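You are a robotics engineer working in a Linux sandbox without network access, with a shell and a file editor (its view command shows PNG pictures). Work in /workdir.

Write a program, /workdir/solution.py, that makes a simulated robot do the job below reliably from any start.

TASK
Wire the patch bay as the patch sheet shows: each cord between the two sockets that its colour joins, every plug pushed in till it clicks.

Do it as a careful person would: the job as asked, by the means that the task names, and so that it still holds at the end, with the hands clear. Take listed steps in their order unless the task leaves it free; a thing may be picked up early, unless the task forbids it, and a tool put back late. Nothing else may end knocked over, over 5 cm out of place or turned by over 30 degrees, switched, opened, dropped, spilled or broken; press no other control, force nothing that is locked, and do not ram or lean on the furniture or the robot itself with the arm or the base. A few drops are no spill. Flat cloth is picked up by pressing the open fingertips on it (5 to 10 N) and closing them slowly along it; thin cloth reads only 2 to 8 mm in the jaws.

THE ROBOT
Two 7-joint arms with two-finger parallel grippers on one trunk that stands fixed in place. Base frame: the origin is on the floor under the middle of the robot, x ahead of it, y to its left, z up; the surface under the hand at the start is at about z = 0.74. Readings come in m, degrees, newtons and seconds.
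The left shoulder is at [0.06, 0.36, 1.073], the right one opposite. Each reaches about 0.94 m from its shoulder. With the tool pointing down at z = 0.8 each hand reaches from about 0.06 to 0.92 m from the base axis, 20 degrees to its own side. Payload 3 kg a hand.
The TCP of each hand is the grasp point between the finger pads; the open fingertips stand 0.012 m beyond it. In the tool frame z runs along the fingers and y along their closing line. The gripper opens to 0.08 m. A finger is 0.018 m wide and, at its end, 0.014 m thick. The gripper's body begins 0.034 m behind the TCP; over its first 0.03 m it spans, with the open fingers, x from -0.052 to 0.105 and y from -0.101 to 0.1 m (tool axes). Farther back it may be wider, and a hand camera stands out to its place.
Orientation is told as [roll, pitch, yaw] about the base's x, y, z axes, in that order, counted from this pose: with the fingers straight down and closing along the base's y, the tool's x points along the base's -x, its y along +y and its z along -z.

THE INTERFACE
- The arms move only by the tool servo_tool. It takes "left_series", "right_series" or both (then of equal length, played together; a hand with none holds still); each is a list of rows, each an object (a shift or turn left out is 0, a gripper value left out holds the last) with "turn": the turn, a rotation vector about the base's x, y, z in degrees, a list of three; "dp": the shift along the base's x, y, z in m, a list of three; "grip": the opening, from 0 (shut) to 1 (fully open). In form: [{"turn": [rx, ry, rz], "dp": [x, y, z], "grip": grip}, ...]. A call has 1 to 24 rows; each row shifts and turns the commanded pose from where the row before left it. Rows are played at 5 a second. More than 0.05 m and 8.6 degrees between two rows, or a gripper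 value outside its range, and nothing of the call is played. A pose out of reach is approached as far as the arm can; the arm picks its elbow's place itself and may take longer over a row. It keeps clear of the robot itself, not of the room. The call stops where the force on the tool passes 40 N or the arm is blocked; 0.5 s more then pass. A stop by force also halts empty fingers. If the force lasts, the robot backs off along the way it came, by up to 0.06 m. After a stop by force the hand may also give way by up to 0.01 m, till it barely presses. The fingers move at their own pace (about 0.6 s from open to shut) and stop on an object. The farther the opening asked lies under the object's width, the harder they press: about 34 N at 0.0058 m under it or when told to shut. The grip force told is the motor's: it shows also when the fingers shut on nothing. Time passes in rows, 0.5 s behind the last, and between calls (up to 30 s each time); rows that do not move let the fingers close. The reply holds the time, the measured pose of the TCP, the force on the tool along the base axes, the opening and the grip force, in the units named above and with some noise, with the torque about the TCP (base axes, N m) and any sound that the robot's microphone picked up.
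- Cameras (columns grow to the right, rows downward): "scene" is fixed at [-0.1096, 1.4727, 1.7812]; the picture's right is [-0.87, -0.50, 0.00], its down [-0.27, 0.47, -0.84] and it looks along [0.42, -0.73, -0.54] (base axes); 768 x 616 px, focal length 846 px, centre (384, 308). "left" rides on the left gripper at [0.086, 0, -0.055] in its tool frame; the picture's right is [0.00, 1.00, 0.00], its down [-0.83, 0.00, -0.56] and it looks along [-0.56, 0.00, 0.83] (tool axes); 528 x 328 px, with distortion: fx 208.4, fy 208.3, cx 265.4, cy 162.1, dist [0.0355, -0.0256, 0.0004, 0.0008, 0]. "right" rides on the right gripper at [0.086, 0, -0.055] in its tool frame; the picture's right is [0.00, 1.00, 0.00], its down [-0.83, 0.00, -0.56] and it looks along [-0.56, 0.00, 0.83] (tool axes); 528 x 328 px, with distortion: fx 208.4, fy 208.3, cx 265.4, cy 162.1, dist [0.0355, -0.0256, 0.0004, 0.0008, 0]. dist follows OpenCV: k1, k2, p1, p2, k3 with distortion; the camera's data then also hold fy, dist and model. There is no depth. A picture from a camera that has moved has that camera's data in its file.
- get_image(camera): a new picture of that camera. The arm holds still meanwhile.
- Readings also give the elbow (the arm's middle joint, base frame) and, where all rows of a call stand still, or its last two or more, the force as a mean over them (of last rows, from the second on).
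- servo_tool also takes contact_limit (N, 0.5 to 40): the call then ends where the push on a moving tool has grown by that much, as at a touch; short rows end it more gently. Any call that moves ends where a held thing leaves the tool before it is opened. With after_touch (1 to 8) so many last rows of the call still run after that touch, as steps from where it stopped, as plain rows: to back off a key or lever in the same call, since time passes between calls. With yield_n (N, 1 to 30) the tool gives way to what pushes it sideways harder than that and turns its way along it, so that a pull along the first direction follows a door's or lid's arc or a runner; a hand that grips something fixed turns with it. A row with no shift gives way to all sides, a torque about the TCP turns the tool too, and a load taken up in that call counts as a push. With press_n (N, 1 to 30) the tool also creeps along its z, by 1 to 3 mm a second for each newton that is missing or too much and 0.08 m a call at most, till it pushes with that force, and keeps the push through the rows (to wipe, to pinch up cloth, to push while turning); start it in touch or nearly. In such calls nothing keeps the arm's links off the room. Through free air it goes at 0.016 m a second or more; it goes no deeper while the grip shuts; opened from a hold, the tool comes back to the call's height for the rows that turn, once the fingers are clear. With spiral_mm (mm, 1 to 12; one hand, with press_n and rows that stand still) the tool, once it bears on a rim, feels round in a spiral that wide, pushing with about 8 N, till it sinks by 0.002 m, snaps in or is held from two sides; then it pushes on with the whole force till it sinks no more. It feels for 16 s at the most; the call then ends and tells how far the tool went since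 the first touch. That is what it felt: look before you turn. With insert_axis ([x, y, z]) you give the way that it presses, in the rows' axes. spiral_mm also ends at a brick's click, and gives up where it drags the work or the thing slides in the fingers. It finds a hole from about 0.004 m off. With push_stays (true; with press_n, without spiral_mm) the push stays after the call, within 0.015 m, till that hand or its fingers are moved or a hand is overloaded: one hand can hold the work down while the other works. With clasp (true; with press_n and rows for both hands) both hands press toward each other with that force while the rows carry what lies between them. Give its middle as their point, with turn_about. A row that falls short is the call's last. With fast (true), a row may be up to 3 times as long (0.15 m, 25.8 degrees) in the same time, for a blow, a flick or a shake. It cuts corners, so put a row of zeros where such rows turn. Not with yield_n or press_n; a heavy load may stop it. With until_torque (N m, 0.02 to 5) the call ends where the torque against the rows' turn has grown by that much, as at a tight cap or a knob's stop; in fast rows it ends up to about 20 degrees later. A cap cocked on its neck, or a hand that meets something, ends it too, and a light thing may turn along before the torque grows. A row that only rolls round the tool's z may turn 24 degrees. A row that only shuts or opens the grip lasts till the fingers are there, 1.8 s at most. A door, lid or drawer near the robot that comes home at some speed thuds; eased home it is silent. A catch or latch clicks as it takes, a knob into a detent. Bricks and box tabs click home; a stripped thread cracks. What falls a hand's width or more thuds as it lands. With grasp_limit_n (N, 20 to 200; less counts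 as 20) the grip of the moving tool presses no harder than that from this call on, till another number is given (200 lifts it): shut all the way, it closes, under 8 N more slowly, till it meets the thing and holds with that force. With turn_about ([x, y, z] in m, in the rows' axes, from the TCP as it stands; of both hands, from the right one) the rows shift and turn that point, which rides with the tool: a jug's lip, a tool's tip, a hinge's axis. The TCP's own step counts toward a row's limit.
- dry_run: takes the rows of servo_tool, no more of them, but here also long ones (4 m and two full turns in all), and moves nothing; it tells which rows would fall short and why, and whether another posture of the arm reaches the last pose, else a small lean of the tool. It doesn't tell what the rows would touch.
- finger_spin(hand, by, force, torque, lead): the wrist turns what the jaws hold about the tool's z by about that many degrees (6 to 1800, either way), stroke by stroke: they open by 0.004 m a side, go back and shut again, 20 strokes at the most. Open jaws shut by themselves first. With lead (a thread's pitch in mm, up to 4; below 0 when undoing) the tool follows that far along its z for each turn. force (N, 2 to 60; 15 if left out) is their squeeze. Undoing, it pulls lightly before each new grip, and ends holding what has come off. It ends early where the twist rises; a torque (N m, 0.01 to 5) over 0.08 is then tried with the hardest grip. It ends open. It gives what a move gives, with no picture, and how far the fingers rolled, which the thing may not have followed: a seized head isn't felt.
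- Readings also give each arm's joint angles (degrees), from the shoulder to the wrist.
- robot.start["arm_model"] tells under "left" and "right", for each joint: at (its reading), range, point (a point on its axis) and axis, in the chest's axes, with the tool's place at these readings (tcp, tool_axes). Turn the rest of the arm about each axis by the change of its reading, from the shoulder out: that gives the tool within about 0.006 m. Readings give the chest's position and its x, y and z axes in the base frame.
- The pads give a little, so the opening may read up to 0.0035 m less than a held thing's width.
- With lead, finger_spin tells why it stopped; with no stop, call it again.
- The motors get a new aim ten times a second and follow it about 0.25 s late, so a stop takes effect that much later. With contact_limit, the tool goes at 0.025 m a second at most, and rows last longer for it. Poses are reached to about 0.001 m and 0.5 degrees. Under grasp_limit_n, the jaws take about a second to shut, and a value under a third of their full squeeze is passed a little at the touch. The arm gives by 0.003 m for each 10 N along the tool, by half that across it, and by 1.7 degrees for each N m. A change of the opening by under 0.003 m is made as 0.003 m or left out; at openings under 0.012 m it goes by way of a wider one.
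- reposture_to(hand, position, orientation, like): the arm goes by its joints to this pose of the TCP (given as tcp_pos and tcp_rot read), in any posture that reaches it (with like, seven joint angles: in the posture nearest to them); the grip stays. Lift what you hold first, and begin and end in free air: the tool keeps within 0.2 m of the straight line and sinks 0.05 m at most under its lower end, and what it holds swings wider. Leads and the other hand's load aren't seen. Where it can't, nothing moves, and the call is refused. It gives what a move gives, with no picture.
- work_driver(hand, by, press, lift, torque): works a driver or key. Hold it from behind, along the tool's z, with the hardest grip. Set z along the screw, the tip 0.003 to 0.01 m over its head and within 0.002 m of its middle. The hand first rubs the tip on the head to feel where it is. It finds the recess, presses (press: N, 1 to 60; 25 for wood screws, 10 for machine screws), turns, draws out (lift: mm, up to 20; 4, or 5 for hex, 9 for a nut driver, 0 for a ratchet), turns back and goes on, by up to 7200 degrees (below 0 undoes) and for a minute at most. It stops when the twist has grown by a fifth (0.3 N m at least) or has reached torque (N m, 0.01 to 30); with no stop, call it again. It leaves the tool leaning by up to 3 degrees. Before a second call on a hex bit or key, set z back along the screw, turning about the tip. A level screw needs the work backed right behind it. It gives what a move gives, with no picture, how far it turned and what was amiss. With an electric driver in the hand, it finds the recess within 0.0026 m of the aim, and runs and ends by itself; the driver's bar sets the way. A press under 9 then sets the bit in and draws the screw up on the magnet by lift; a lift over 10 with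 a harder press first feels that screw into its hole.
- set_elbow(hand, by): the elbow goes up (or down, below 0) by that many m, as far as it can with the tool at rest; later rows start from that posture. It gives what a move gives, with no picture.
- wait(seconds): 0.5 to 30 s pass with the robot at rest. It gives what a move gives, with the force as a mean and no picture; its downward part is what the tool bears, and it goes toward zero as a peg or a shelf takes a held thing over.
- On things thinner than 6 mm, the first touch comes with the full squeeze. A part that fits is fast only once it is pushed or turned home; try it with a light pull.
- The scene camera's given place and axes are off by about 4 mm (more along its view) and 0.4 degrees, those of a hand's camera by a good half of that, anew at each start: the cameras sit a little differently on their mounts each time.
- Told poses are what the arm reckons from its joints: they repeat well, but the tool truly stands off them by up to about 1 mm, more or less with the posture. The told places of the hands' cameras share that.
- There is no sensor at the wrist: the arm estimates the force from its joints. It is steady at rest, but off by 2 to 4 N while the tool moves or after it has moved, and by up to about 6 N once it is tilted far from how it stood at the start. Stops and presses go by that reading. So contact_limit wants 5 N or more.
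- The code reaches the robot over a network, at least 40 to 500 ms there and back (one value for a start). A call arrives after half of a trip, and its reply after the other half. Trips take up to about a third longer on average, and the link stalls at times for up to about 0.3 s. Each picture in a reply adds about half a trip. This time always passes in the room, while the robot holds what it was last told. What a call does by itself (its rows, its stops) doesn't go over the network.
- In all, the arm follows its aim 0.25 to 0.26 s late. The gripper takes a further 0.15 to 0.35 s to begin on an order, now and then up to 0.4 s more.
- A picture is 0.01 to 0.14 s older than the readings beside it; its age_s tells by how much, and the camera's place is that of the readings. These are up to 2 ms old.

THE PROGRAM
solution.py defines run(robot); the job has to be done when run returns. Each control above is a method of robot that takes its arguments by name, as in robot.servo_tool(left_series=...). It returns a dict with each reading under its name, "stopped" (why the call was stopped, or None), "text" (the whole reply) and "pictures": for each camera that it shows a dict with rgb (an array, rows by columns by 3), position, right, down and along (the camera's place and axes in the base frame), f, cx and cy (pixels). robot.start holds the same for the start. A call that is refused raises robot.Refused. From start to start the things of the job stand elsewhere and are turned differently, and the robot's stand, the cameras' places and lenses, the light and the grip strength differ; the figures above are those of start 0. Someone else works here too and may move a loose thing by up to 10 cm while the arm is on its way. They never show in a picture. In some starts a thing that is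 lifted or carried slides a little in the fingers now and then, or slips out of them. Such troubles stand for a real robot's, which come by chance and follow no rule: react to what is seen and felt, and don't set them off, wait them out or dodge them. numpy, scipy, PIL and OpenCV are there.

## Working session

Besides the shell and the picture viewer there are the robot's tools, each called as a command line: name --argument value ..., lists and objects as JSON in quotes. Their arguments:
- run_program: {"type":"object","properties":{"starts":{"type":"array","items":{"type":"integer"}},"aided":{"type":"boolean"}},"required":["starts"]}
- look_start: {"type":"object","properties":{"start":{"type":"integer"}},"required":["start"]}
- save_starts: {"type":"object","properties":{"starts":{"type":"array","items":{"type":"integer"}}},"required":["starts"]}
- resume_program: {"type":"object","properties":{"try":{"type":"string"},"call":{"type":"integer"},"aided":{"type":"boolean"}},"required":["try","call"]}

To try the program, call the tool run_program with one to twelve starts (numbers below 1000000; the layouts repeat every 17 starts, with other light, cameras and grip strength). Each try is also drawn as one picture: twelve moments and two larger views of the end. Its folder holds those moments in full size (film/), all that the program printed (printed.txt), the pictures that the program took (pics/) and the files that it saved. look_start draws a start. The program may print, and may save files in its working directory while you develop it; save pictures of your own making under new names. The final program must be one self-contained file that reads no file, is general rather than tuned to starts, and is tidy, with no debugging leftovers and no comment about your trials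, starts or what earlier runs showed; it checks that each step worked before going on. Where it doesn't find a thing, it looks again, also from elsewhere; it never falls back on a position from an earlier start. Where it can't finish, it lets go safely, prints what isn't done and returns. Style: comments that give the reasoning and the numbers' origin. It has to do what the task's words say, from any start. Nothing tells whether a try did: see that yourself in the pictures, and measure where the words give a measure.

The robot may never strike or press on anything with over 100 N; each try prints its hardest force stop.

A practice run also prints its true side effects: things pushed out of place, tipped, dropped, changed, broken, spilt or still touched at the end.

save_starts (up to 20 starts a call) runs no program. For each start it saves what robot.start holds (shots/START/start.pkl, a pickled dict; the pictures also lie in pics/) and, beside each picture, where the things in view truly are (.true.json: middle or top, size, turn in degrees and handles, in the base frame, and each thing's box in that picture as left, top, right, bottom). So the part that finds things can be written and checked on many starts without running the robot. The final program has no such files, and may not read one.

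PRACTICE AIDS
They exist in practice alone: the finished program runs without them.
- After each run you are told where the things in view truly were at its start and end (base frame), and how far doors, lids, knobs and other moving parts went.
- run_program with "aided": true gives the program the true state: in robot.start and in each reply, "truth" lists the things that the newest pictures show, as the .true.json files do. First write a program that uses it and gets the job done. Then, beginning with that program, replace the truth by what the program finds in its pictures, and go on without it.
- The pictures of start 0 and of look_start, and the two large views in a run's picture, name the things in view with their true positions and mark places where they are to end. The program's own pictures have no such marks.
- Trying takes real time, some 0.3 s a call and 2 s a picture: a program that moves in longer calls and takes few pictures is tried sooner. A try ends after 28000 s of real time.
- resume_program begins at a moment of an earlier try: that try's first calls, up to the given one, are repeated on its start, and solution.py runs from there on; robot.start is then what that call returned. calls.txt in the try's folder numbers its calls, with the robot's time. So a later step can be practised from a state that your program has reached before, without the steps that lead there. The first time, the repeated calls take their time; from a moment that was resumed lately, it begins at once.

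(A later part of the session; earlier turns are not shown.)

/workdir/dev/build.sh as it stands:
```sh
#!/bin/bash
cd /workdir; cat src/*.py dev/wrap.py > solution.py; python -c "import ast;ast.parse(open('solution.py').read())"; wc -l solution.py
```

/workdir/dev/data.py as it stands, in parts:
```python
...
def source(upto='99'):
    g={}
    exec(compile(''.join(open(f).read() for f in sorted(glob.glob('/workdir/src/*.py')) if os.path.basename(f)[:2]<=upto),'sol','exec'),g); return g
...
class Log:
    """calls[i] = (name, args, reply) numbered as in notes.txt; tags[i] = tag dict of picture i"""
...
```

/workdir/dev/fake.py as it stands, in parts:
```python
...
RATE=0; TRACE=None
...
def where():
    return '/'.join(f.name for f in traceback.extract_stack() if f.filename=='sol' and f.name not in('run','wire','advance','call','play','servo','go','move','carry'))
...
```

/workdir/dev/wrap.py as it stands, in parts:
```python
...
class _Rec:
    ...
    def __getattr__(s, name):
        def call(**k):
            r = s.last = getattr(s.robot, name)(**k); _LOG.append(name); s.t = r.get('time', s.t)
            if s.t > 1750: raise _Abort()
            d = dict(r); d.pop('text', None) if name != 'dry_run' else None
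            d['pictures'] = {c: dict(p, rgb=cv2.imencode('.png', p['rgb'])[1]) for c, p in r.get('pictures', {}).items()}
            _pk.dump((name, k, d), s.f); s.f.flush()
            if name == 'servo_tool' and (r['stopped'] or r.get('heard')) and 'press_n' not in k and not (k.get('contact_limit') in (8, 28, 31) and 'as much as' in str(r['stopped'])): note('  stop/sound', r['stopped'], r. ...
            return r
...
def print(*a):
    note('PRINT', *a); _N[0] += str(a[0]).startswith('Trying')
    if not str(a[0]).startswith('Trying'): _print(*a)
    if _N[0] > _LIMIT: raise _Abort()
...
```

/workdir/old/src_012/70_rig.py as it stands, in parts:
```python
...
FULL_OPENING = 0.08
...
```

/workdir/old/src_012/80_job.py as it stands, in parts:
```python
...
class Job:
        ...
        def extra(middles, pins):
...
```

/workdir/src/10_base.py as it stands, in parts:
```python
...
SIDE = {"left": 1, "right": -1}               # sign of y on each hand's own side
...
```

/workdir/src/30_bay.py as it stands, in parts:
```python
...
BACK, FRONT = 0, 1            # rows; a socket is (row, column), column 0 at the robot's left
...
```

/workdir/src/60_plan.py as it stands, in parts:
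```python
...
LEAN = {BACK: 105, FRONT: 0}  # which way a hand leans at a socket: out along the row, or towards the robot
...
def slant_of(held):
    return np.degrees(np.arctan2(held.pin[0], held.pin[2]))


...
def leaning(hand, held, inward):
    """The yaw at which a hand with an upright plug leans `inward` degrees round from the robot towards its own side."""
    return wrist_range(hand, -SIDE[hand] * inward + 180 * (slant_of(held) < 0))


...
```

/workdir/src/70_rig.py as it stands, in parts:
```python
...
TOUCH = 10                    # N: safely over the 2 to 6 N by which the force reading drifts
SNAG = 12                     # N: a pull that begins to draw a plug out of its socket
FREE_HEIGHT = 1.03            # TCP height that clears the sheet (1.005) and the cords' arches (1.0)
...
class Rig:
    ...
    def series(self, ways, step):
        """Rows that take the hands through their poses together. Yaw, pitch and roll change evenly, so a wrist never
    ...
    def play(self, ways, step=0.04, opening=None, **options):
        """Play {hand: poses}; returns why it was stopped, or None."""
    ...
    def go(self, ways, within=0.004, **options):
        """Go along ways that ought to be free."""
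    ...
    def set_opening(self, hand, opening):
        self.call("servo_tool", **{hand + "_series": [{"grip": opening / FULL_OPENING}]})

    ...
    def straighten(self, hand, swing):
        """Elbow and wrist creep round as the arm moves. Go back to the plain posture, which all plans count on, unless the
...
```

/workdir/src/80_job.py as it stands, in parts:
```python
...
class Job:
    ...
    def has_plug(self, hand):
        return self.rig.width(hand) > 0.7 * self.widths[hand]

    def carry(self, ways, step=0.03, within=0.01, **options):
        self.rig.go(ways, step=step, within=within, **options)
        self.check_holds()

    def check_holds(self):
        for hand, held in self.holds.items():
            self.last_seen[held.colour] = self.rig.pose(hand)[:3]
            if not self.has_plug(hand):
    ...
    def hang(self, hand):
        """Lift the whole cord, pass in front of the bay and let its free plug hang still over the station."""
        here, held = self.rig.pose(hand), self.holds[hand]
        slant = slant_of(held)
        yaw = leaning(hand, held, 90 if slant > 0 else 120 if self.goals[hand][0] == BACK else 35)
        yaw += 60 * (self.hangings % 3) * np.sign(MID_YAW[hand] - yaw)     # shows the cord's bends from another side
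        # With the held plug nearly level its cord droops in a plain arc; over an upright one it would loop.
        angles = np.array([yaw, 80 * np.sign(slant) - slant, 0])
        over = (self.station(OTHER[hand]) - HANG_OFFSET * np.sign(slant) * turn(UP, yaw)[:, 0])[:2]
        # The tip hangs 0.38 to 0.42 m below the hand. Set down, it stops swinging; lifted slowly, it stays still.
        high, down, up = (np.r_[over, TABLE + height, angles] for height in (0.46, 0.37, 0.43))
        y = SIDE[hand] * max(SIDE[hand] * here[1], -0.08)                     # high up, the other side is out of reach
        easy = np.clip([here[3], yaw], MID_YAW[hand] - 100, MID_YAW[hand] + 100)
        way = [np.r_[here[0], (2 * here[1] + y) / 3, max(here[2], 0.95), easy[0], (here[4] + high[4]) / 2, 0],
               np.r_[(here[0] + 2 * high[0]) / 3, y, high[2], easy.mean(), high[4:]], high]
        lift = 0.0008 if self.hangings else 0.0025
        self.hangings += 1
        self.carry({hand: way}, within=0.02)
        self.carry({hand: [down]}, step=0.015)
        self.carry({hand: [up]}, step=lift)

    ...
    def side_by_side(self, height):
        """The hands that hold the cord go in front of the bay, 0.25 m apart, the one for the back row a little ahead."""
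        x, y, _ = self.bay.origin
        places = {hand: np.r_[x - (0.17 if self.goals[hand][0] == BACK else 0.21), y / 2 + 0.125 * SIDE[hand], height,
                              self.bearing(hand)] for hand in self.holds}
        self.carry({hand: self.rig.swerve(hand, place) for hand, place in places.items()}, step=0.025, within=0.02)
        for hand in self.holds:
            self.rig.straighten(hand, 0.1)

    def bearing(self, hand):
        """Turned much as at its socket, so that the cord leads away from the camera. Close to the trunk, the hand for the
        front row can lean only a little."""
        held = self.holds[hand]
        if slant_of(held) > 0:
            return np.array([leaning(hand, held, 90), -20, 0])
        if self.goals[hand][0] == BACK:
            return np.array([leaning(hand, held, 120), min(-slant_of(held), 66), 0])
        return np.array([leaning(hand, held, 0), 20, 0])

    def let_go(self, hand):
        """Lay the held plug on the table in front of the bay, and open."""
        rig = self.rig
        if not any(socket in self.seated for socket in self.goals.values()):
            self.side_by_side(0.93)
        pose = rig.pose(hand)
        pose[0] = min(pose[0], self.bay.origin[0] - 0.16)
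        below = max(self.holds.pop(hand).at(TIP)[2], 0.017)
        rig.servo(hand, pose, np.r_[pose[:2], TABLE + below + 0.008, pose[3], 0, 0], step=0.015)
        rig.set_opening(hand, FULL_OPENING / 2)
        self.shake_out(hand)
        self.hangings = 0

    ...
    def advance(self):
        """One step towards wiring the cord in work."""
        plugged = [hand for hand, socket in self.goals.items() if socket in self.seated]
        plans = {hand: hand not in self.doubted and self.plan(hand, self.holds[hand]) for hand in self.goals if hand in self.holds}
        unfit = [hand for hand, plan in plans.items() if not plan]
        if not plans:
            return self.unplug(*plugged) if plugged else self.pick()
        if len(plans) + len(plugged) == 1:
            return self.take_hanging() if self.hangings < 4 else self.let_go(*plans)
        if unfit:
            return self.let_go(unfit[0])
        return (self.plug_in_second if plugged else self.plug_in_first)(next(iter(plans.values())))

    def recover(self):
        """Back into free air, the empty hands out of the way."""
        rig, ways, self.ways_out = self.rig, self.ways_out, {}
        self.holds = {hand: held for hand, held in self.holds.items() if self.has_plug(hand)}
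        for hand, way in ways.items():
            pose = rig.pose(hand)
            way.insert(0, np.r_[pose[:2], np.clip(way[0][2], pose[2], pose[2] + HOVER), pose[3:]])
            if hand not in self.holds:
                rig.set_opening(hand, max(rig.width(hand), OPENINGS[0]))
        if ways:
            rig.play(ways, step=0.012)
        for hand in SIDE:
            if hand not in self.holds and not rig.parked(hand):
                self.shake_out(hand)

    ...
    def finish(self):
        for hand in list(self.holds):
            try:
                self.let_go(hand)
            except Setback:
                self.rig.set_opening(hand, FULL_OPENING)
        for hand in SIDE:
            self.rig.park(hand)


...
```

```bash
cd /workdir && cat dev/fake.py dev/fall.sh; cat dev/data.py
```

```text
"""kinematic fake of the robot with stubbed perception: python dev/fake.py [-v] [-f rate] layouts"""
from data import *
import time, traceback
args=sys.argv[1:]; VERB='-v' in args; args=[a for a in args if a!='-v']
RATE=0; TRACE=None
if '-t' in args: i=args.index('-t'); TRACE=int(args[i+1]),int(args[i+2]),args[i+3]; del args[i:i+4]
if '-f' in args: i=args.index('-f'); RATE=float(args[i+1]); del args[i:i+2]
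G=source(); globals().update({k:v for k,v in G.items() if not k.startswith('__')})
lay,wiring=pickle.load(open('dev/lay.pkl','rb')); STOCK=pickle.load(open('dev/stock.pkl','rb'))
def where():
    return '/'.join(f.name for f in traceback.extract_stack() if f.filename=='sol' and f.name not in('run','wire','advance','call','play','servo','go','move','carry'))
class Fake:
    Refused=KeyError
    def __init__(s,n):
        s.start=pickle.load(open(f'shots/{n}/start.pkl','rb')); s.arms={h:Arm(s.start,h) for h in SIDE}
        s.q={h:np.array(s.start[h+'_joint angles'],float)[None] for h in SIDE}; s.w={h:.08 for h in SIDE}; s.t=0; s.n=0; s.flags={}; s.job=None
        s.rng=np.random.default_rng(n)
    def tp(s,h):
        _,_,p,T=s.arms[h].forward(s.q[h]); return p[0],T[0]
    def reply(s,**k):
        r=dict(stopped=None,time=s.t); s.n+=1
        for h in SIDE:
            p,T=s.tp(h); r[h+'_tcp_pos']=p; r[h+'_tcp_rot']=Rotation.from_matrix(T@FINGERS_DOWN).as_euler('xyz',degrees=True)
            r[h+'_gripper_width']=s.w[h]; r[h+'_joint angles']=s.q[h][0].copy(); r[h+'_wrist_force']=np.zeros(3); r[h+'_elbow']=s.arms[h].forward(s.q[h])[0][0,3]
        if TRACE and TRACE[0]<=s.n<=TRACE[1]:
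            print(s.n,where()[-28:].rjust(28),*[f"{as_pose(h,*s.tp(h))[:3].round(2)} {as_pose(h,*s.tp(h))[3:].round().astype(int)} {s.q[h][0].round().astype(int)}" for h in SIDE if h[0] in TRACE[2]])
        r.update(k); return r
    def flag(s,what,h,val):
        k=(s.job.colour,h[0],where(),what)
        if k not in s.flags or abs(val)>abs(s.flags[k][0]): s.flags[k]=(val,s.n,as_pose(h,*s.tp(h)),s.q[h][0].round())
    def check(s,h,miss):
        q=s.q[h][0]; pts=s.arms[h].forward(s.q[h])[0][0]
        if miss>.01: s.flag('miss',h,miss)
        if q[3]>171: s.flag('q4',h,q[3])
        if abs(q[4])>158: s.flag('q5',h,q[4])
        if q[5]<-10: s.flag('q6',h,q[5])
        if q[6]<-204 or q[6]>114: s.flag('q7',h,q[6])
        if pts[3,2]<.95: s.flag('elbow',h,1/pts[3,2])
        if pts[4,2]<.85: s.flag('wristlow',h,1/pts[4,2])
        j=s.job
        if j.sheet is not None:
            room=s.room(); pose=as_pose(h,*s.tp(h))[None]; c=room.clearance(pose,s.w[h])[0]
            if c<0.001 and not (h in j.holds or s.w[h]<.03) or c<-.0075 or (c<0.001 and s.bare.clearance(pose,s.w[h])[0]<.001): s.flag('touch',h,c-1e-3)
        if j.sheet is not None and h=='left':
            a,b=[np.linspace(s.arms[k].forward(s.q[k])[0][0][4],s.tp(k)[0],6) for k in SIDE]
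            d=np.linalg.norm(a[:,None]-b,axis=2).min()
            if d<.16: s.flag('hands',h,1/d)
        if len(j.holds)==2:
            d=np.linalg.norm(s.tp('left')[0]-s.tp('right')[0])
            if d>.36 and 'take_hanging' not in where() and 'side_by_side' not in where() or d>.41: s.flag('taut',h,d)
        elif len(j.holds)==1 and h in j.holds:
            for k in j.goals.values():
                if k in j.seated:
                    d=np.linalg.norm(s.tp(h)[0]-j.bay.socket(k)-SEATED_HEIGHT*UP)
                    if d>.35: s.flag('taut',h,d)
    def room(s):
        key=tuple(s.job.seated)
        if getattr(s,'key',None)!=key: s.key=key; s._room=s.job.bare_room(); s.bare=Room(s.job.bay,s.job.sheet,{})
        return s._room
    def servo_tool(s,press_n=None,contact_limit=None,spiral_mm=None,insert_axis=None,**series):
        assert set(series)<={'left_series','right_series'},series
        n={len(v) for v in series.values()}; assert len(n)==1; n=n.pop(); assert 1<=n<=24
        cmd={k[:-7]:list(s.tp(k[:-7])) for k in series}; extra={}
        if press_n:
            h,=cmd; s.t+=4
            if press_n>20 and s.rng.random()>2*RATE: extra['heard']='snap'; cmd[h][0]=cmd[h][0]-DETENT*UP
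        if contact_limit and contact_limit>25:
            n=7; extra['stopped']='touch'; s.t+=2
            if s.rng.random()>2*RATE: extra['heard']='snap'
            else: n=1
        elif contact_limit: s.t+=sum(max(np.linalg.norm(r['dp'])/.025-.2,0) for v in series.values() for r in v)
        if contact_limit==12 and 'release' in where() and s.rng.random()<RATE: n=n//2+1; extra['stopped']='touch'
        for i in range(n):
            for h,c in cmd.items():
                row=series[h+'_series'][i]; dp=np.array(row.get('dp',[0,0,0])); t=np.array(row.get('turn',[0,0,0]))
                assert np.linalg.norm(dp)<=.05 and np.linalg.norm(t)<=8.6,row
                if 'grip' in row:
                    assert 0<=row['grip']<=1
                    s.w[h]=row['grip']*.08 or ((.0045 if s.w[h]<.0145 else .0135) if s.rng.random()>RATE else 0.)
                c[0]=c[0]+dp; c[1]=Rotation.from_rotvec(t,degrees=True).as_matrix()@c[1]
                goal=as_pose(h,*c)[None]
                for _ in range(3 if i<n-1 else 8): s.q[h],_,miss=s.arms[h].towards(s.q[h],goal)
                s.check(h,miss[0])
                if h in s.job.holds and s.rng.random()<RATE/150 and not press_n:
                    s.w[h]=0.; s.t+=.2*i+.8; return s.reply(stopped='the held thing left the tool')
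        s.t+=.2*n+.8
        return s.reply(**extra)
    def set_elbow(s,hand,by):
        A=s.arms[hand]; goal=as_pose(hand,*s.tp(hand))[None]; z0=A.forward(s.q[hand])[0][0,3,2]
        for _ in range(200):
            z=A.forward(s.q[hand]+np.r_[np.zeros((1,7)),np.eye(7)*.1])[0][:,3,2]
            if z[0]>z0+by: break
            q=s.q[hand]+unit(z[1:]-z[0])
            for _ in range(2): q=A.towards(q,goal)[0]
            s.q[hand]=q
        s.t+=3; return s.reply()
    def reposture_to(s,hand,position,orientation,like):
        s.q[hand]=np.array(like)[None]; s.t+=2.5; r=s.reply()
        assert np.abs(Rotation.from_euler('xyz',orientation,degrees=True).as_matrix()@FINGERS_DOWN-s.tp(hand)[1]).max()<.02
        return r
class V:
    def __init__(s,h): s.hand=h
    def remount(s,m): pass
def trial(n):
    F=Fake(n); o,y,so,sy=lay[n]; bay=Bay(*o,y); sheet=Sheet(*so,sy,30); loose,cords=STOCK[n]
    def note(*a):
        if VERB: print('#%d'%F.n,*a)
        elif a[0] in('swing','stray','elbow'): F.flag(a[0],a[1],1)
    def find_plugs(views,colour):
        if 'find_hanging' in where(): return [hanging(views)]
        return [Plug(c,m,p,.8) for c,m,p in loose if c==colour]
    def hanging(views,spot=None):
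        r=np.random.default_rng(F.job.hangings+len(F.job.seated)*7+n*100+F.n//50)
        return Plug(F.job.colour,F.job.station(views[0].hand)+r.normal(size=3)*[.015,.015,.008]+.07*UP,-UP+r.normal(size=3)*.15,.8)
    Rig.picture=lambda s,h:(setattr(F,'t',F.t+.5),V(h))[1]
    G.update(note=note,peek=lambda*a:0,scene=lambda*a:0,find_bay=lambda v:bay,fit_bay=lambda b,v:(bay,{h:np.zeros(6) for h in SIDE}),read_sheet=lambda v:(sheet,wiring),
      add_evidence=lambda*a:0,find_plugs=find_plugs,trace_cords=lambda*a:{c:p for c,p in cords.items() if c not in F.job.seated.values()},refine=lambda v,p,*a,**k:Plug(p.colour,p.middle,p.pin,.8),
      find_hanging_white=hanging,follow_cord=lambda v,p:p.at(TAIL)+np.cumsum([.008*unit(-p.pin*.8**i+UP*(1-.8**i)) for i in range(25)],0),plug_shows=lambda*a:F.rng.random()<.6,find_socket=lambda*a:None,
      print=lambda*a:print('   ',F.n,F.job.colour,*a))
    init=Job.__init__
    def mine(s,r): init(s,r); F.job=s
    Job.__init__=mine; t=time.time()
    try: G['run'](F)
    finally: Job.__init__=init
    print(f'== {n}: calls {F.n} sim {F.t:.0f} cpu {time.time()-t:.0f}')
    for k,v in F.flags.items(): print('     ',*k,'%.3f'%v[0],v[1],v[2][:3].round(2),v[2][3:].round().astype(int),v[3].astype(int))
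for n in map(int,args): trial(n)
#!/bin/bash
cd /workdir; export OMP_NUM_THREADS=1
(timeout 570 python dev/fake.py "$@" 0 1 2 3 4 5 6 7 8 > /tmp/a.txt 2>&1 & timeout 570 python dev/fake.py "$@" 9 10 11 12 13 14 15 16 > /tmp/b.txt 2>&1; wait); cat /tmp/a.txt /tmp/b.txt > /tmp/ab.txt
import pickle,glob,os,sys
import numpy as np, cv2
np.set_printoptions(precision=4,suppress=True,linewidth=170)
def source(upto='99'):
    g={}
    exec(compile(''.join(open(f).read() for f in sorted(glob.glob('/workdir/src/*.py')) if os.path.basename(f)[:2]<=upto),'sol','exec'),g); return g
from scipy.spatial.transform import Rotation
def survey(s,G):
    d=glob.glob(f'/workdir/runs/00[67]_start{s}')[0]; out=[]
    st=pickle.load(open(f'/workdir/shots/{s}/start.pkl','rb'))
    for f in sorted(glob.glob(d+'/shot*.pkl')):
        p=pickle.load(open(f,'rb')); h=p['cam']
        v0=G['View'](st['pictures'][h],h,st,np.zeros(6)); v=G['View'](p,h,st,np.zeros(6))
        T=v.axes.T@v0.axes@v0.tool; t=v.place+v.axes.T@v0.axes@(v0.tcp-v0.place)
        rd={h+'_tcp_pos':t,h+'_tcp_rot':Rotation.from_matrix(T@G['FINGERS_DOWN']).as_euler('xyz',degrees=True),h+'_gripper_width':0.08}
        v=G['View'](p,h,rd,np.zeros(6)); v.tag=p['tag']; v.truth=p['read']['truth']; out.append(v)
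    return out
def save(name,rgb): cv2.imwrite('/workdir/v/'+name+'.png',np.clip(rgb,0,255).astype(np.uint8)[:,:,::-1])
def tile(ims,cols):
    ims=list(ims)
    while len(ims)%cols: ims.append(np.zeros_like(ims[0]))
    return np.vstack([np.hstack(ims[i:i+cols]) for i in range(0,len(ims),cols)])
class Log:
    """calls[i] = (name, args, reply) numbered as in notes.txt; tags[i] = tag dict of picture i"""
    def __init__(s,run):
        s.dir=glob.glob(f'/workdir/runs/{run}*')[0]; s.calls=[]; s.tags={}
        with open(s.dir+'/log.pkl','rb') as f:
            while True:
                try: c=pickle.load(f)
                except Exception: break
                if c[0]=='tag': s.tags[len(s.calls)-1]=c[1]
                else: s.calls.append(c)
    def pic(s,i):
        c,p=next(iter(s.calls[i][2]['pictures'].items())); return c,dict(p,rgb=cv2.imdecode(p['rgb'],1))
    def pics(s,a=1,b=10**6): return [i for i in range(max(a,1),min(b+1,len(s.calls))) if s.calls[i][0]=='get_image']
    def reading(s,i):
        while 'left_tcp_pos' not in s.calls[i][2]: i-=1
        return s.calls[i][2]
    def view(s,i,G,mounts=None):
        c,p=s.pic(i); return G['View'](p,c,s.reading(i),mounts[c] if mounts else np.zeros(6))
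    def job(s,G):
        """replay the survey"""
        class Fake:
            start=s.calls[0][2]; Refused=KeyError; n=0
            def __getattr__(f,name):
                def call(**k):
                    f.n+=1; nm,a,r=s.calls[f.n]
                    assert nm==name,(f.n,nm,name)
                    return dict(r,pictures={c:dict(p,rgb=cv2.imdecode(p['rgb'],1)) for c,p in r['pictures'].items()})
                return call
            def tag(f,*a): pass
        j=G['Job'](Fake()); j.survey(); return j
```

```bash
cd /workdir && cat > dev/jt.py <<'E'
"""joint trace: python dev/jt.py run from to hand"""
from data import *
G=source(); L=Log(sys.argv[1]); h=sys.argv[4]
last=None
for i in range(int(sys.argv[2]),int(sys.argv[3])+1):
    n,a,r=L.calls[i]
    if h+'_tcp_pos' not in r: continue
    p=G['as_pose'](h,*G['tool_pose'](r,h)); q=np.array(r[h+'_joint angles'])
    if last is not None and np.abs(q-last).max()<1: continue
    last=q; print(i,n[:9],p[:3].round(3),p[3:].round().astype(int),q.round().astype(int),np.round(r[h+'_wrist_force'],0))
E
python dev/jt.py 020_start37 512 570 right
```

```text
512 servo_too [0.566 0.    1.03 ] [188  25   0] [  18    7   19  123  -27   30 -130] [ 1.  0. -1.]
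513 servo_too [ 0.358 -0.55   1.15 ] [0 0 0] [-23 -38  -7 142  -4  76 -28] [-1.  2. -1.]
515 servo_too [ 0.632 -0.338  1.048] [ 0 13  0] [ -9  13  12 103  -2  77   3] [-1. -0.  1.]
517 servo_too [ 0.704 -0.465  1.033] [ 0 26  0] [-12  41   6  61  -7 103  -6] [-2.  0. -0.]
519 servo_too [ 0.667 -0.381  0.967] [168 -24   0] [ -28   35   32   87  -12   87 -162] [-2. -2.  0.]
520 servo_too [ 0.667 -0.382  0.81 ] [168 -24   0] [ -26   48   28   90  -17   72 -161] [-2. -2.  0.]
522 servo_too [ 0.664 -0.38   0.776] [168 -24   0] [ -25   51   27   90  -18   68 -161] [ 0. -0.  2.]
523 servo_too [ 0.664 -0.381  0.755] [168 -24   0] [ -24   53   26   90  -19   66 -160] [-3. -0.  2.]
526 servo_too [ 0.664 -0.381  0.815] [168 -24   0] [ -26   47   28   91  -17   72 -160] [-2. -1. -1.]
527 servo_too [ 0.538 -0.274  1.199] [ 19 -14   0] [-44 -32  44 125  28  68 -30] [ 0.  0. -1.]
528 servo_too [ 0.507 -0.121  1.199] [-60 -14   0] [-62 -52  66 109  35  89  57] [ 0. -2. -0.]
529 servo_too [ 0.507 -0.12   1.111] [-60 -14   0] [-60 -55  72 120  40  79  57] [-2.  0. -1.]
530 servo_too [ 0.507 -0.12   1.17 ] [-60 -14   0] [-61 -54  67 114  36  85  57] [-1. -1. -0.]
544 servo_too [ 0.599 -0.115  1.069] [-60  66   0] [-128  -36  121   97   79  116   45] [ 1. -2.  2.]
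550 servo_too [ 0.508 -0.12   1.2  ] [-60 -14   0] [-62 -53  66 109  35  89  57] [-1. -1. -1.]
551 servo_too [ 0.508 -0.12   1.11 ] [-60 -14   0] [-61 -57  72 120  42  79  56] [-0.  1.  0.]
552 servo_too [ 0.507 -0.12   1.167] [-60 -14   0] [-61 -54  68 114  37  85  57] [-1. -0. -1.]
566 servo_too [ 0.6   -0.115  1.07 ] [-60  66  -1] [-127  -37  120   97   79  116   45] [ 1. -2.  2.]
567 servo_too [ 0.539 -0.15   1.07 ] [-60  66   0] [-117  -27  112  112   71  113   40] [ 0. -3. -1.]
568 set_elbow [ 0.539 -0.151  1.07 ] [-60  66   0] [-139  -15  140  113   62  102   44] [ 1. -3. -0.]
569 servo_too [ 0.538 -0.15   1.07 ] [-60  66   0] [-137  -16  137  113   62  103   43] [-0. -2.  0.]
570 servo_too [ 0.74  -0.288  1.071] [-68  66   0] [-164  -61  122   56   99  131   57] [ 1. -2. -1.]
```

```bash
cd /workdir && python - <<'E'
import re
p='src/80_job.py'; s=open(p).read()
def rep(a,b,n=1):
    global s
    assert s.count(a)==n,(a,s.count(a)); s=s.replace(a,b)
rep('''    def carry(self, ways, step=0.03, within=0.01, **options):
        self.rig.go(ways, step=step, within=within, **options)
        self.check_holds()

    def check_holds(self):
        for hand, held in self.holds.items():
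''','''    def plugged(self):
        """The hands whose end of the cord is in."""
        return [hand for hand, socket in self.goals.items() if socket in self.seated]

    def tethered(self):
        return len(self.holds) + len(self.plugged()) == 2

    def carry(self, ways, step=0.03, within=0.01):
        """Held at both ends, a cord that catches on something is taut at once; so it goes slowly and stops at a pull."""
        self.rig.go(ways, step=step, within=within, **({"contact_limit": TAUT} if self.tethered() else {}))
        for hand, held in self.holds.items():
''')
rep('''        y = SIDE[hand] * max(SIDE[hand] * here[1], -0.08)                     # high up, the other side is out of reach
''','''        # High up, the far side of the bay and the other arm's side are out of reach.
        x, y = here[0] if here[2] < 0.95 else min(here[0], 0.55), SIDE[hand] * max(SIDE[hand] * here[1], -0.08)
''')
rep('''        way = [np.r_[here[0], (2 * here[1] + y) / 3,''','''        way = [np.r_[x, (2 * here[1] + y) / 3,''')
rep('''np.r_[(here[0] + 2 * high[0]) / 3, y,''','''np.r_[(x + 2 * high[0]) / 3, y,''')
rep('''        self.carry({hand: way}, within=0.02)
''','''        self.carry({hand: way}, within=0.02)
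        self.rig.straighten(hand, 0.1)
''')
rep('''        """Lay the held plug on the table in front of the bay, and open."""
        rig = self.rig
        if not any(socket in self.seated for socket in self.goals.values()):
            self.side_by_side(0.93)
''','''        """Lay the held plug on the table in front of the bay, or as near to that as its cord allows, and open."""
        rig = self.rig
        if not self.plugged():
            with contextlib.suppress(Setback):
                self.side_by_side(0.93)
''')
rep('''pose[3], 0, 0], step=0.015)
        rig.set_opening(hand, FULL_OPENING / 2)''','''pose[3], 0, 0], step=0.015, contact_limit=TAUT)
        rig.set_opening(hand, FULL_OPENING / 2)''')
rep('''        plugged = [hand for hand, socket in self.goals.items() if socket in self.seated]
        plans =''','''        plugged = self.plugged()
        plans =''')
rep('''        self.holds = {hand: held for hand, held in self.holds.items() if self.has_plug(hand)}
        for hand, way in ways.items():''','''        self.holds = {hand: held for hand, held in self.holds.items() if self.has_plug(hand)}
        if self.tethered() and not self.doubted & set(self.holds):
            self.doubted.update(list(self.holds)[-1:])        # the cord has most likely caught on the hand that came last
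        for hand, way in ways.items():''')
rep('''            rig.play(ways, step=0.012)''','''            rig.play(ways, step=0.012, contact_limit=TAUT + 10)''')
rep('''        for hand in list(self.holds):
            try:
                self.let_go(hand)
            except Setback:
                self.rig.set_opening(hand, FULL_OPENING)
''','''        for hand in list(self.holds):
            self.let_go(hand)
''')
rep('''leaning(hand, held, 120), min(-slant_of(held), 66), 0]''','''leaning(hand, held, LEAN[BACK]), min(-slant_of(held), 66), 0]''')
rep('''x - (0.17 if self.goals[hand][0] == BACK else 0.21)''','''x - (0.15 if self.goals[hand][0] == BACK else 0.21)''')
open(p,'w').write(s)
p='src/70_rig.py'; s=open(p).read()
rep('''SNAG = 12 ''','''TAUT = 20                     # N: well over that drift and the few N of a cord that is merely pushed aside
SNAG = 12 ''')
open(p,'w').write(s)
p='dev/fake.py'; s=open(p).read()
rep("if contact_limit and contact_limit>25:","if contact_limit in (28,31):")
rep("elif contact_limit: s.t+=sum(max(np.linalg.norm(r['dp'])/.025-.2,0) for v in series.values() for r in v)","elif contact_limit: s.t+=max(sum(max(np.linalg.norm(r['dp'])/.025-.2,0) for r in v) for v in series.values())\n        if contact_limit==20 and 'find_hole' not in where() and s.rng.random()<RATE/3: n=n//2+1; extra['stopped']='taut'")
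open(p,'w').write(s)
E
grep -n "check_holds" src/*.py; cp /tmp/ab.txt /tmp/ab_prev.txt; bash dev/fall.sh; cat /tmp/ab.txt | cut -c1-200
```

```text
    284 orange All cords are wired.
== 0: calls 284 sim 1053 cpu 13
      white l take_hanging/hang q7 -208.316 111 [0.45 0.34 1.2 ] [-195   -6    0] [ -42  -33   35  124   15   89 -208]
    93 blue Trying again: the blue cord hangs in the hand's way.
    105 blue Trying again: the blue cord hangs in the hand's way.
    330 orange All cords are wired.
== 1: calls 330 sim 1202 cpu 15
    284 orange All cords are wired.
== 2: calls 284 sim 1047 cpu 13
      white r take_hanging/straighten elbow 1.000 122 [ 0.39 -0.15  0.87] [-84  10   0] [ 156    4 -121  158   34   23   87]
    301 orange All cords are wired.
== 3: calls 301 sim 1111 cpu 13
      red r take_hanging miss 0.013 225 [ 0.44 -0.17  0.86] [184  17   2] [  24    4   -4  156  -54    7 -112]
    277 orange All cords are wired.
== 4: calls 277 sim 1030 cpu 13
    284 orange All cords are wired.
== 5: calls 284 sim 1044 cpu 13
    286 orange All cords are wired.
== 6: calls 286 sim 1047 cpu 13
    294 orange All cords are wired.
== 7: calls 294 sim 1099 cpu 14
      red l pick q7 -205.054 206 [0.43 0.38 0.76] [-203  -24    0] [  31   26  -27  144    7   36 -205]
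      red l pick/grip/set_opening q7 -205.054 207 [0.43 0.38 0.76] [-203  -24    0] [  31   26  -27  144    7   36 -205]
    306 orange All cords are wired.
== 8: calls 306 sim 1119 cpu 13
    296 orange All cords are wired.
== 9: calls 296 sim 1094 cpu 14
      orange l take_hanging miss 0.013 262 [0.42 0.1  0.86] [-196   25   -4] [ 65   9 -36 149 -86   5 -80]
    180 yellow Trying again: the yellow cord hangs in the hand's way.
    317 orange All cords are wired.
== 10: calls 317 sim 1157 cpu 14
      blue r pick q6 -14.175 66 [ 0.57 -0.32  0.76] [ -7 -20   0] [ 20  34 -20 140 -29 -14  42]
      blue r pick/grip/set_opening q6 -14.175 67 [ 0.57 -0.32  0.76] [ -7 -20   0] [ 20  34 -20 140 -29 -14  42]
      yellow l take_hanging/find_hanging hands 6.738 192 [0.47 0.03 0.94] [-94 -25   0] [ 44   4  -8 138  45  31 -95]
    284 orange All cords are wired.
== 11: calls 284 sim 1043 cpu 14
    286 orange All cords are wired.
== 12: calls 286 sim 1052 cpu 13
      green l pick q7 -207.422 21 [0.45 0.37 0.76] [-205  -24    0] [  33   28  -28  140    8   38 -207]
      green l pick/grip/set_opening q7 -207.422 22 [0.45 0.37 0.76] [-205  -24    0] [  33   28  -28  140    8   38 -207]
    304 orange All cords are wired.
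== 13: calls 304 sim 1124 cpu 13
      green l take_hanging/find_hanging q4 171.339 30 [0.36 0.12 0.94] [-55 -25   0] [ 50 -19  -5 171  39   4 -48]
      white l take_hanging/hang q7 -207.440 130 [0.42 0.58 1.2 ] [-178  -14    0] [ -34  -16    5  115   -5   93 -207]
      orange l take_hanging/find_hanging q4 171.031 266 [0.39 0.23 0.99] [-41 -19   0] [ 27 -35  -8 171   5  26 -26]
    139 white Trying again: the white cord hangs in the hand's way.
    309 orange All cords are wired.
== 14: calls 309 sim 1148 cpu 14
    317 orange All cords are wired.
== 15: calls 317 sim 1162 cpu 15
    300 orange All cords are wired.
== 16: calls 300 sim 1102 cpu 14
      white l pick/travel q7 -209.000 121 [0.52 0.4  1.03] [-216  -24   -2] [   9    0   -7  124  -15   76 -209]
      white l pick/travel miss 0.020 121 [0.52 0.4  1.03] [-216  -24   -2] [   9    0   -7  124  -15   76 -209]
      white l pick q7 -206.844 125 [0.52 0.4  0.82] [-220  -24    0] [   7   22   -7  130  -17   48 -207]
      white l pick/grip/set_opening q7 -205.154 124 [0.52 0.4  0.76] [-220  -24    0] [   7   31   -8  128  -17   41 -205]
      white r take_hanging/straighten elbow 1.000 135 [ 0.44 -0.17  0.87] [-97  10   0] [101   6 -71 153  37  23  93]
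```

```bash
cd /workdir && bash dev/fall.sh -f 0.12; grep -E "==|wired|Error|Trace" /tmp/ab.txt | cut -c1-160; grep -E "touch|taut [0-9]|stray|swing|hands" /tmp/ab.txt | cut -c1-190 | head -70
```

```text
    439 orange All cords are wired.
== 0: calls 439 sim 1540 cpu 18
    409 orange All cords are wired.
== 1: calls 409 sim 1512 cpu 19
    511 orange All cords are wired.
== 2: calls 511 sim 1862 cpu 24
    576 orange All cords are wired.
== 3: calls 576 sim 2080 cpu 26
    580 orange All cords are wired.
== 4: calls 580 sim 2088 cpu 27
    450 orange All cords are wired.
== 5: calls 450 sim 1626 cpu 21
    343 orange All cords are wired.
== 6: calls 343 sim 1202 cpu 15
    529 orange All cords are wired.
== 7: calls 529 sim 1949 cpu 25
    626 orange All cords are wired.
== 8: calls 626 sim 2244 cpu 29
    561 orange All cords are wired.
== 9: calls 561 sim 1994 cpu 25
    605 orange All cords are wired.
== 10: calls 605 sim 2154 cpu 27
    387 orange All cords are wired.
== 11: calls 387 sim 1355 cpu 19
    444 orange All cords are wired.
== 12: calls 444 sim 1572 cpu 20
    652 orange All cords are wired.
== 13: calls 652 sim 2437 cpu 31
    524 orange All cords are wired.
== 14: calls 524 sim 1905 cpu 24
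    583 orange All cords are wired.
== 15: calls 583 sim 2080 cpu 26
    416 orange All cords are wired.
== 16: calls 416 sim 1501 cpu 20
      yellow l take_hanging/find_hanging hands 6.548 413 [0.46 0.01 0.94] [-86 -25   0] [ 40   5   1 139  45  25 -85]
      green l take_hanging/find_hanging hands 6.573 49 [0.42 0.03 0.94] [-94 -25   0] [ 77  -1 -36 146  45  27 -93]
      yellow l take_hanging/find_hanging hands 7.053 256 [0.42 0.11 0.94] [-94 -25   0] [  45   -8  -13  153   44   30 -100]
      yellow l take_hanging/find_hanging hands 6.688 304 [0.43 0.03 0.94] [-102  -25    0] [ 112    3  -73  142   48   35 -103]
      red l take_hanging/find_hanging hands 6.866 501 [0.42 0.08 0.94] [-94 -25   0] [ 52  -6 -16 151  44  29 -97]
```

```bash
cd /workdir && grep -n "TAUT\|tethered" src/*.py && sed -i 's/s.t > 1750/s.t > 2600/' dev/wrap.py && sed -i "s/k.get('contact_limit') in (8, 28, 31)/k.get('contact_limit') in (8, 28, 31)/" dev/wrap.py && bash dev/build.sh && python -c "import ast;ast.parse(open('solution.py').read())" && grep -n "truth" solution.py | head; cp -r src old/src_021; ls runs | tail -3
```

```text
src/70_rig.py:12:TAUT = 20                     # N: well over that drift and the few N of a cord that is merely pushed aside
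src/80_job.py:217:    def tethered(self):
src/80_job.py:222:        self.rig.go(ways, step=step, within=within, **({"contact_limit": TAUT} if self.tethered() else {}))
src/80_job.py:331:        rig.servo(hand, pose, np.r_[pose[:2], TABLE + below + 0.008, pose[3], 0, 0], step=0.015, contact_limit=TAUT)
src/80_job.py:509:        if self.tethered() and not self.doubted & set(self.holds):
src/80_job.py:517:            rig.play(ways, step=0.012, contact_limit=TAUT + 10)
1849 solution.py
1810:    if 'truth' in r:
1812:        for t in r['truth']:
1815:def truth(rig, colour, spot):
1816:    for t in rig.robot.last.get('truth', []):
020_start38
020_start39
020_start40
```

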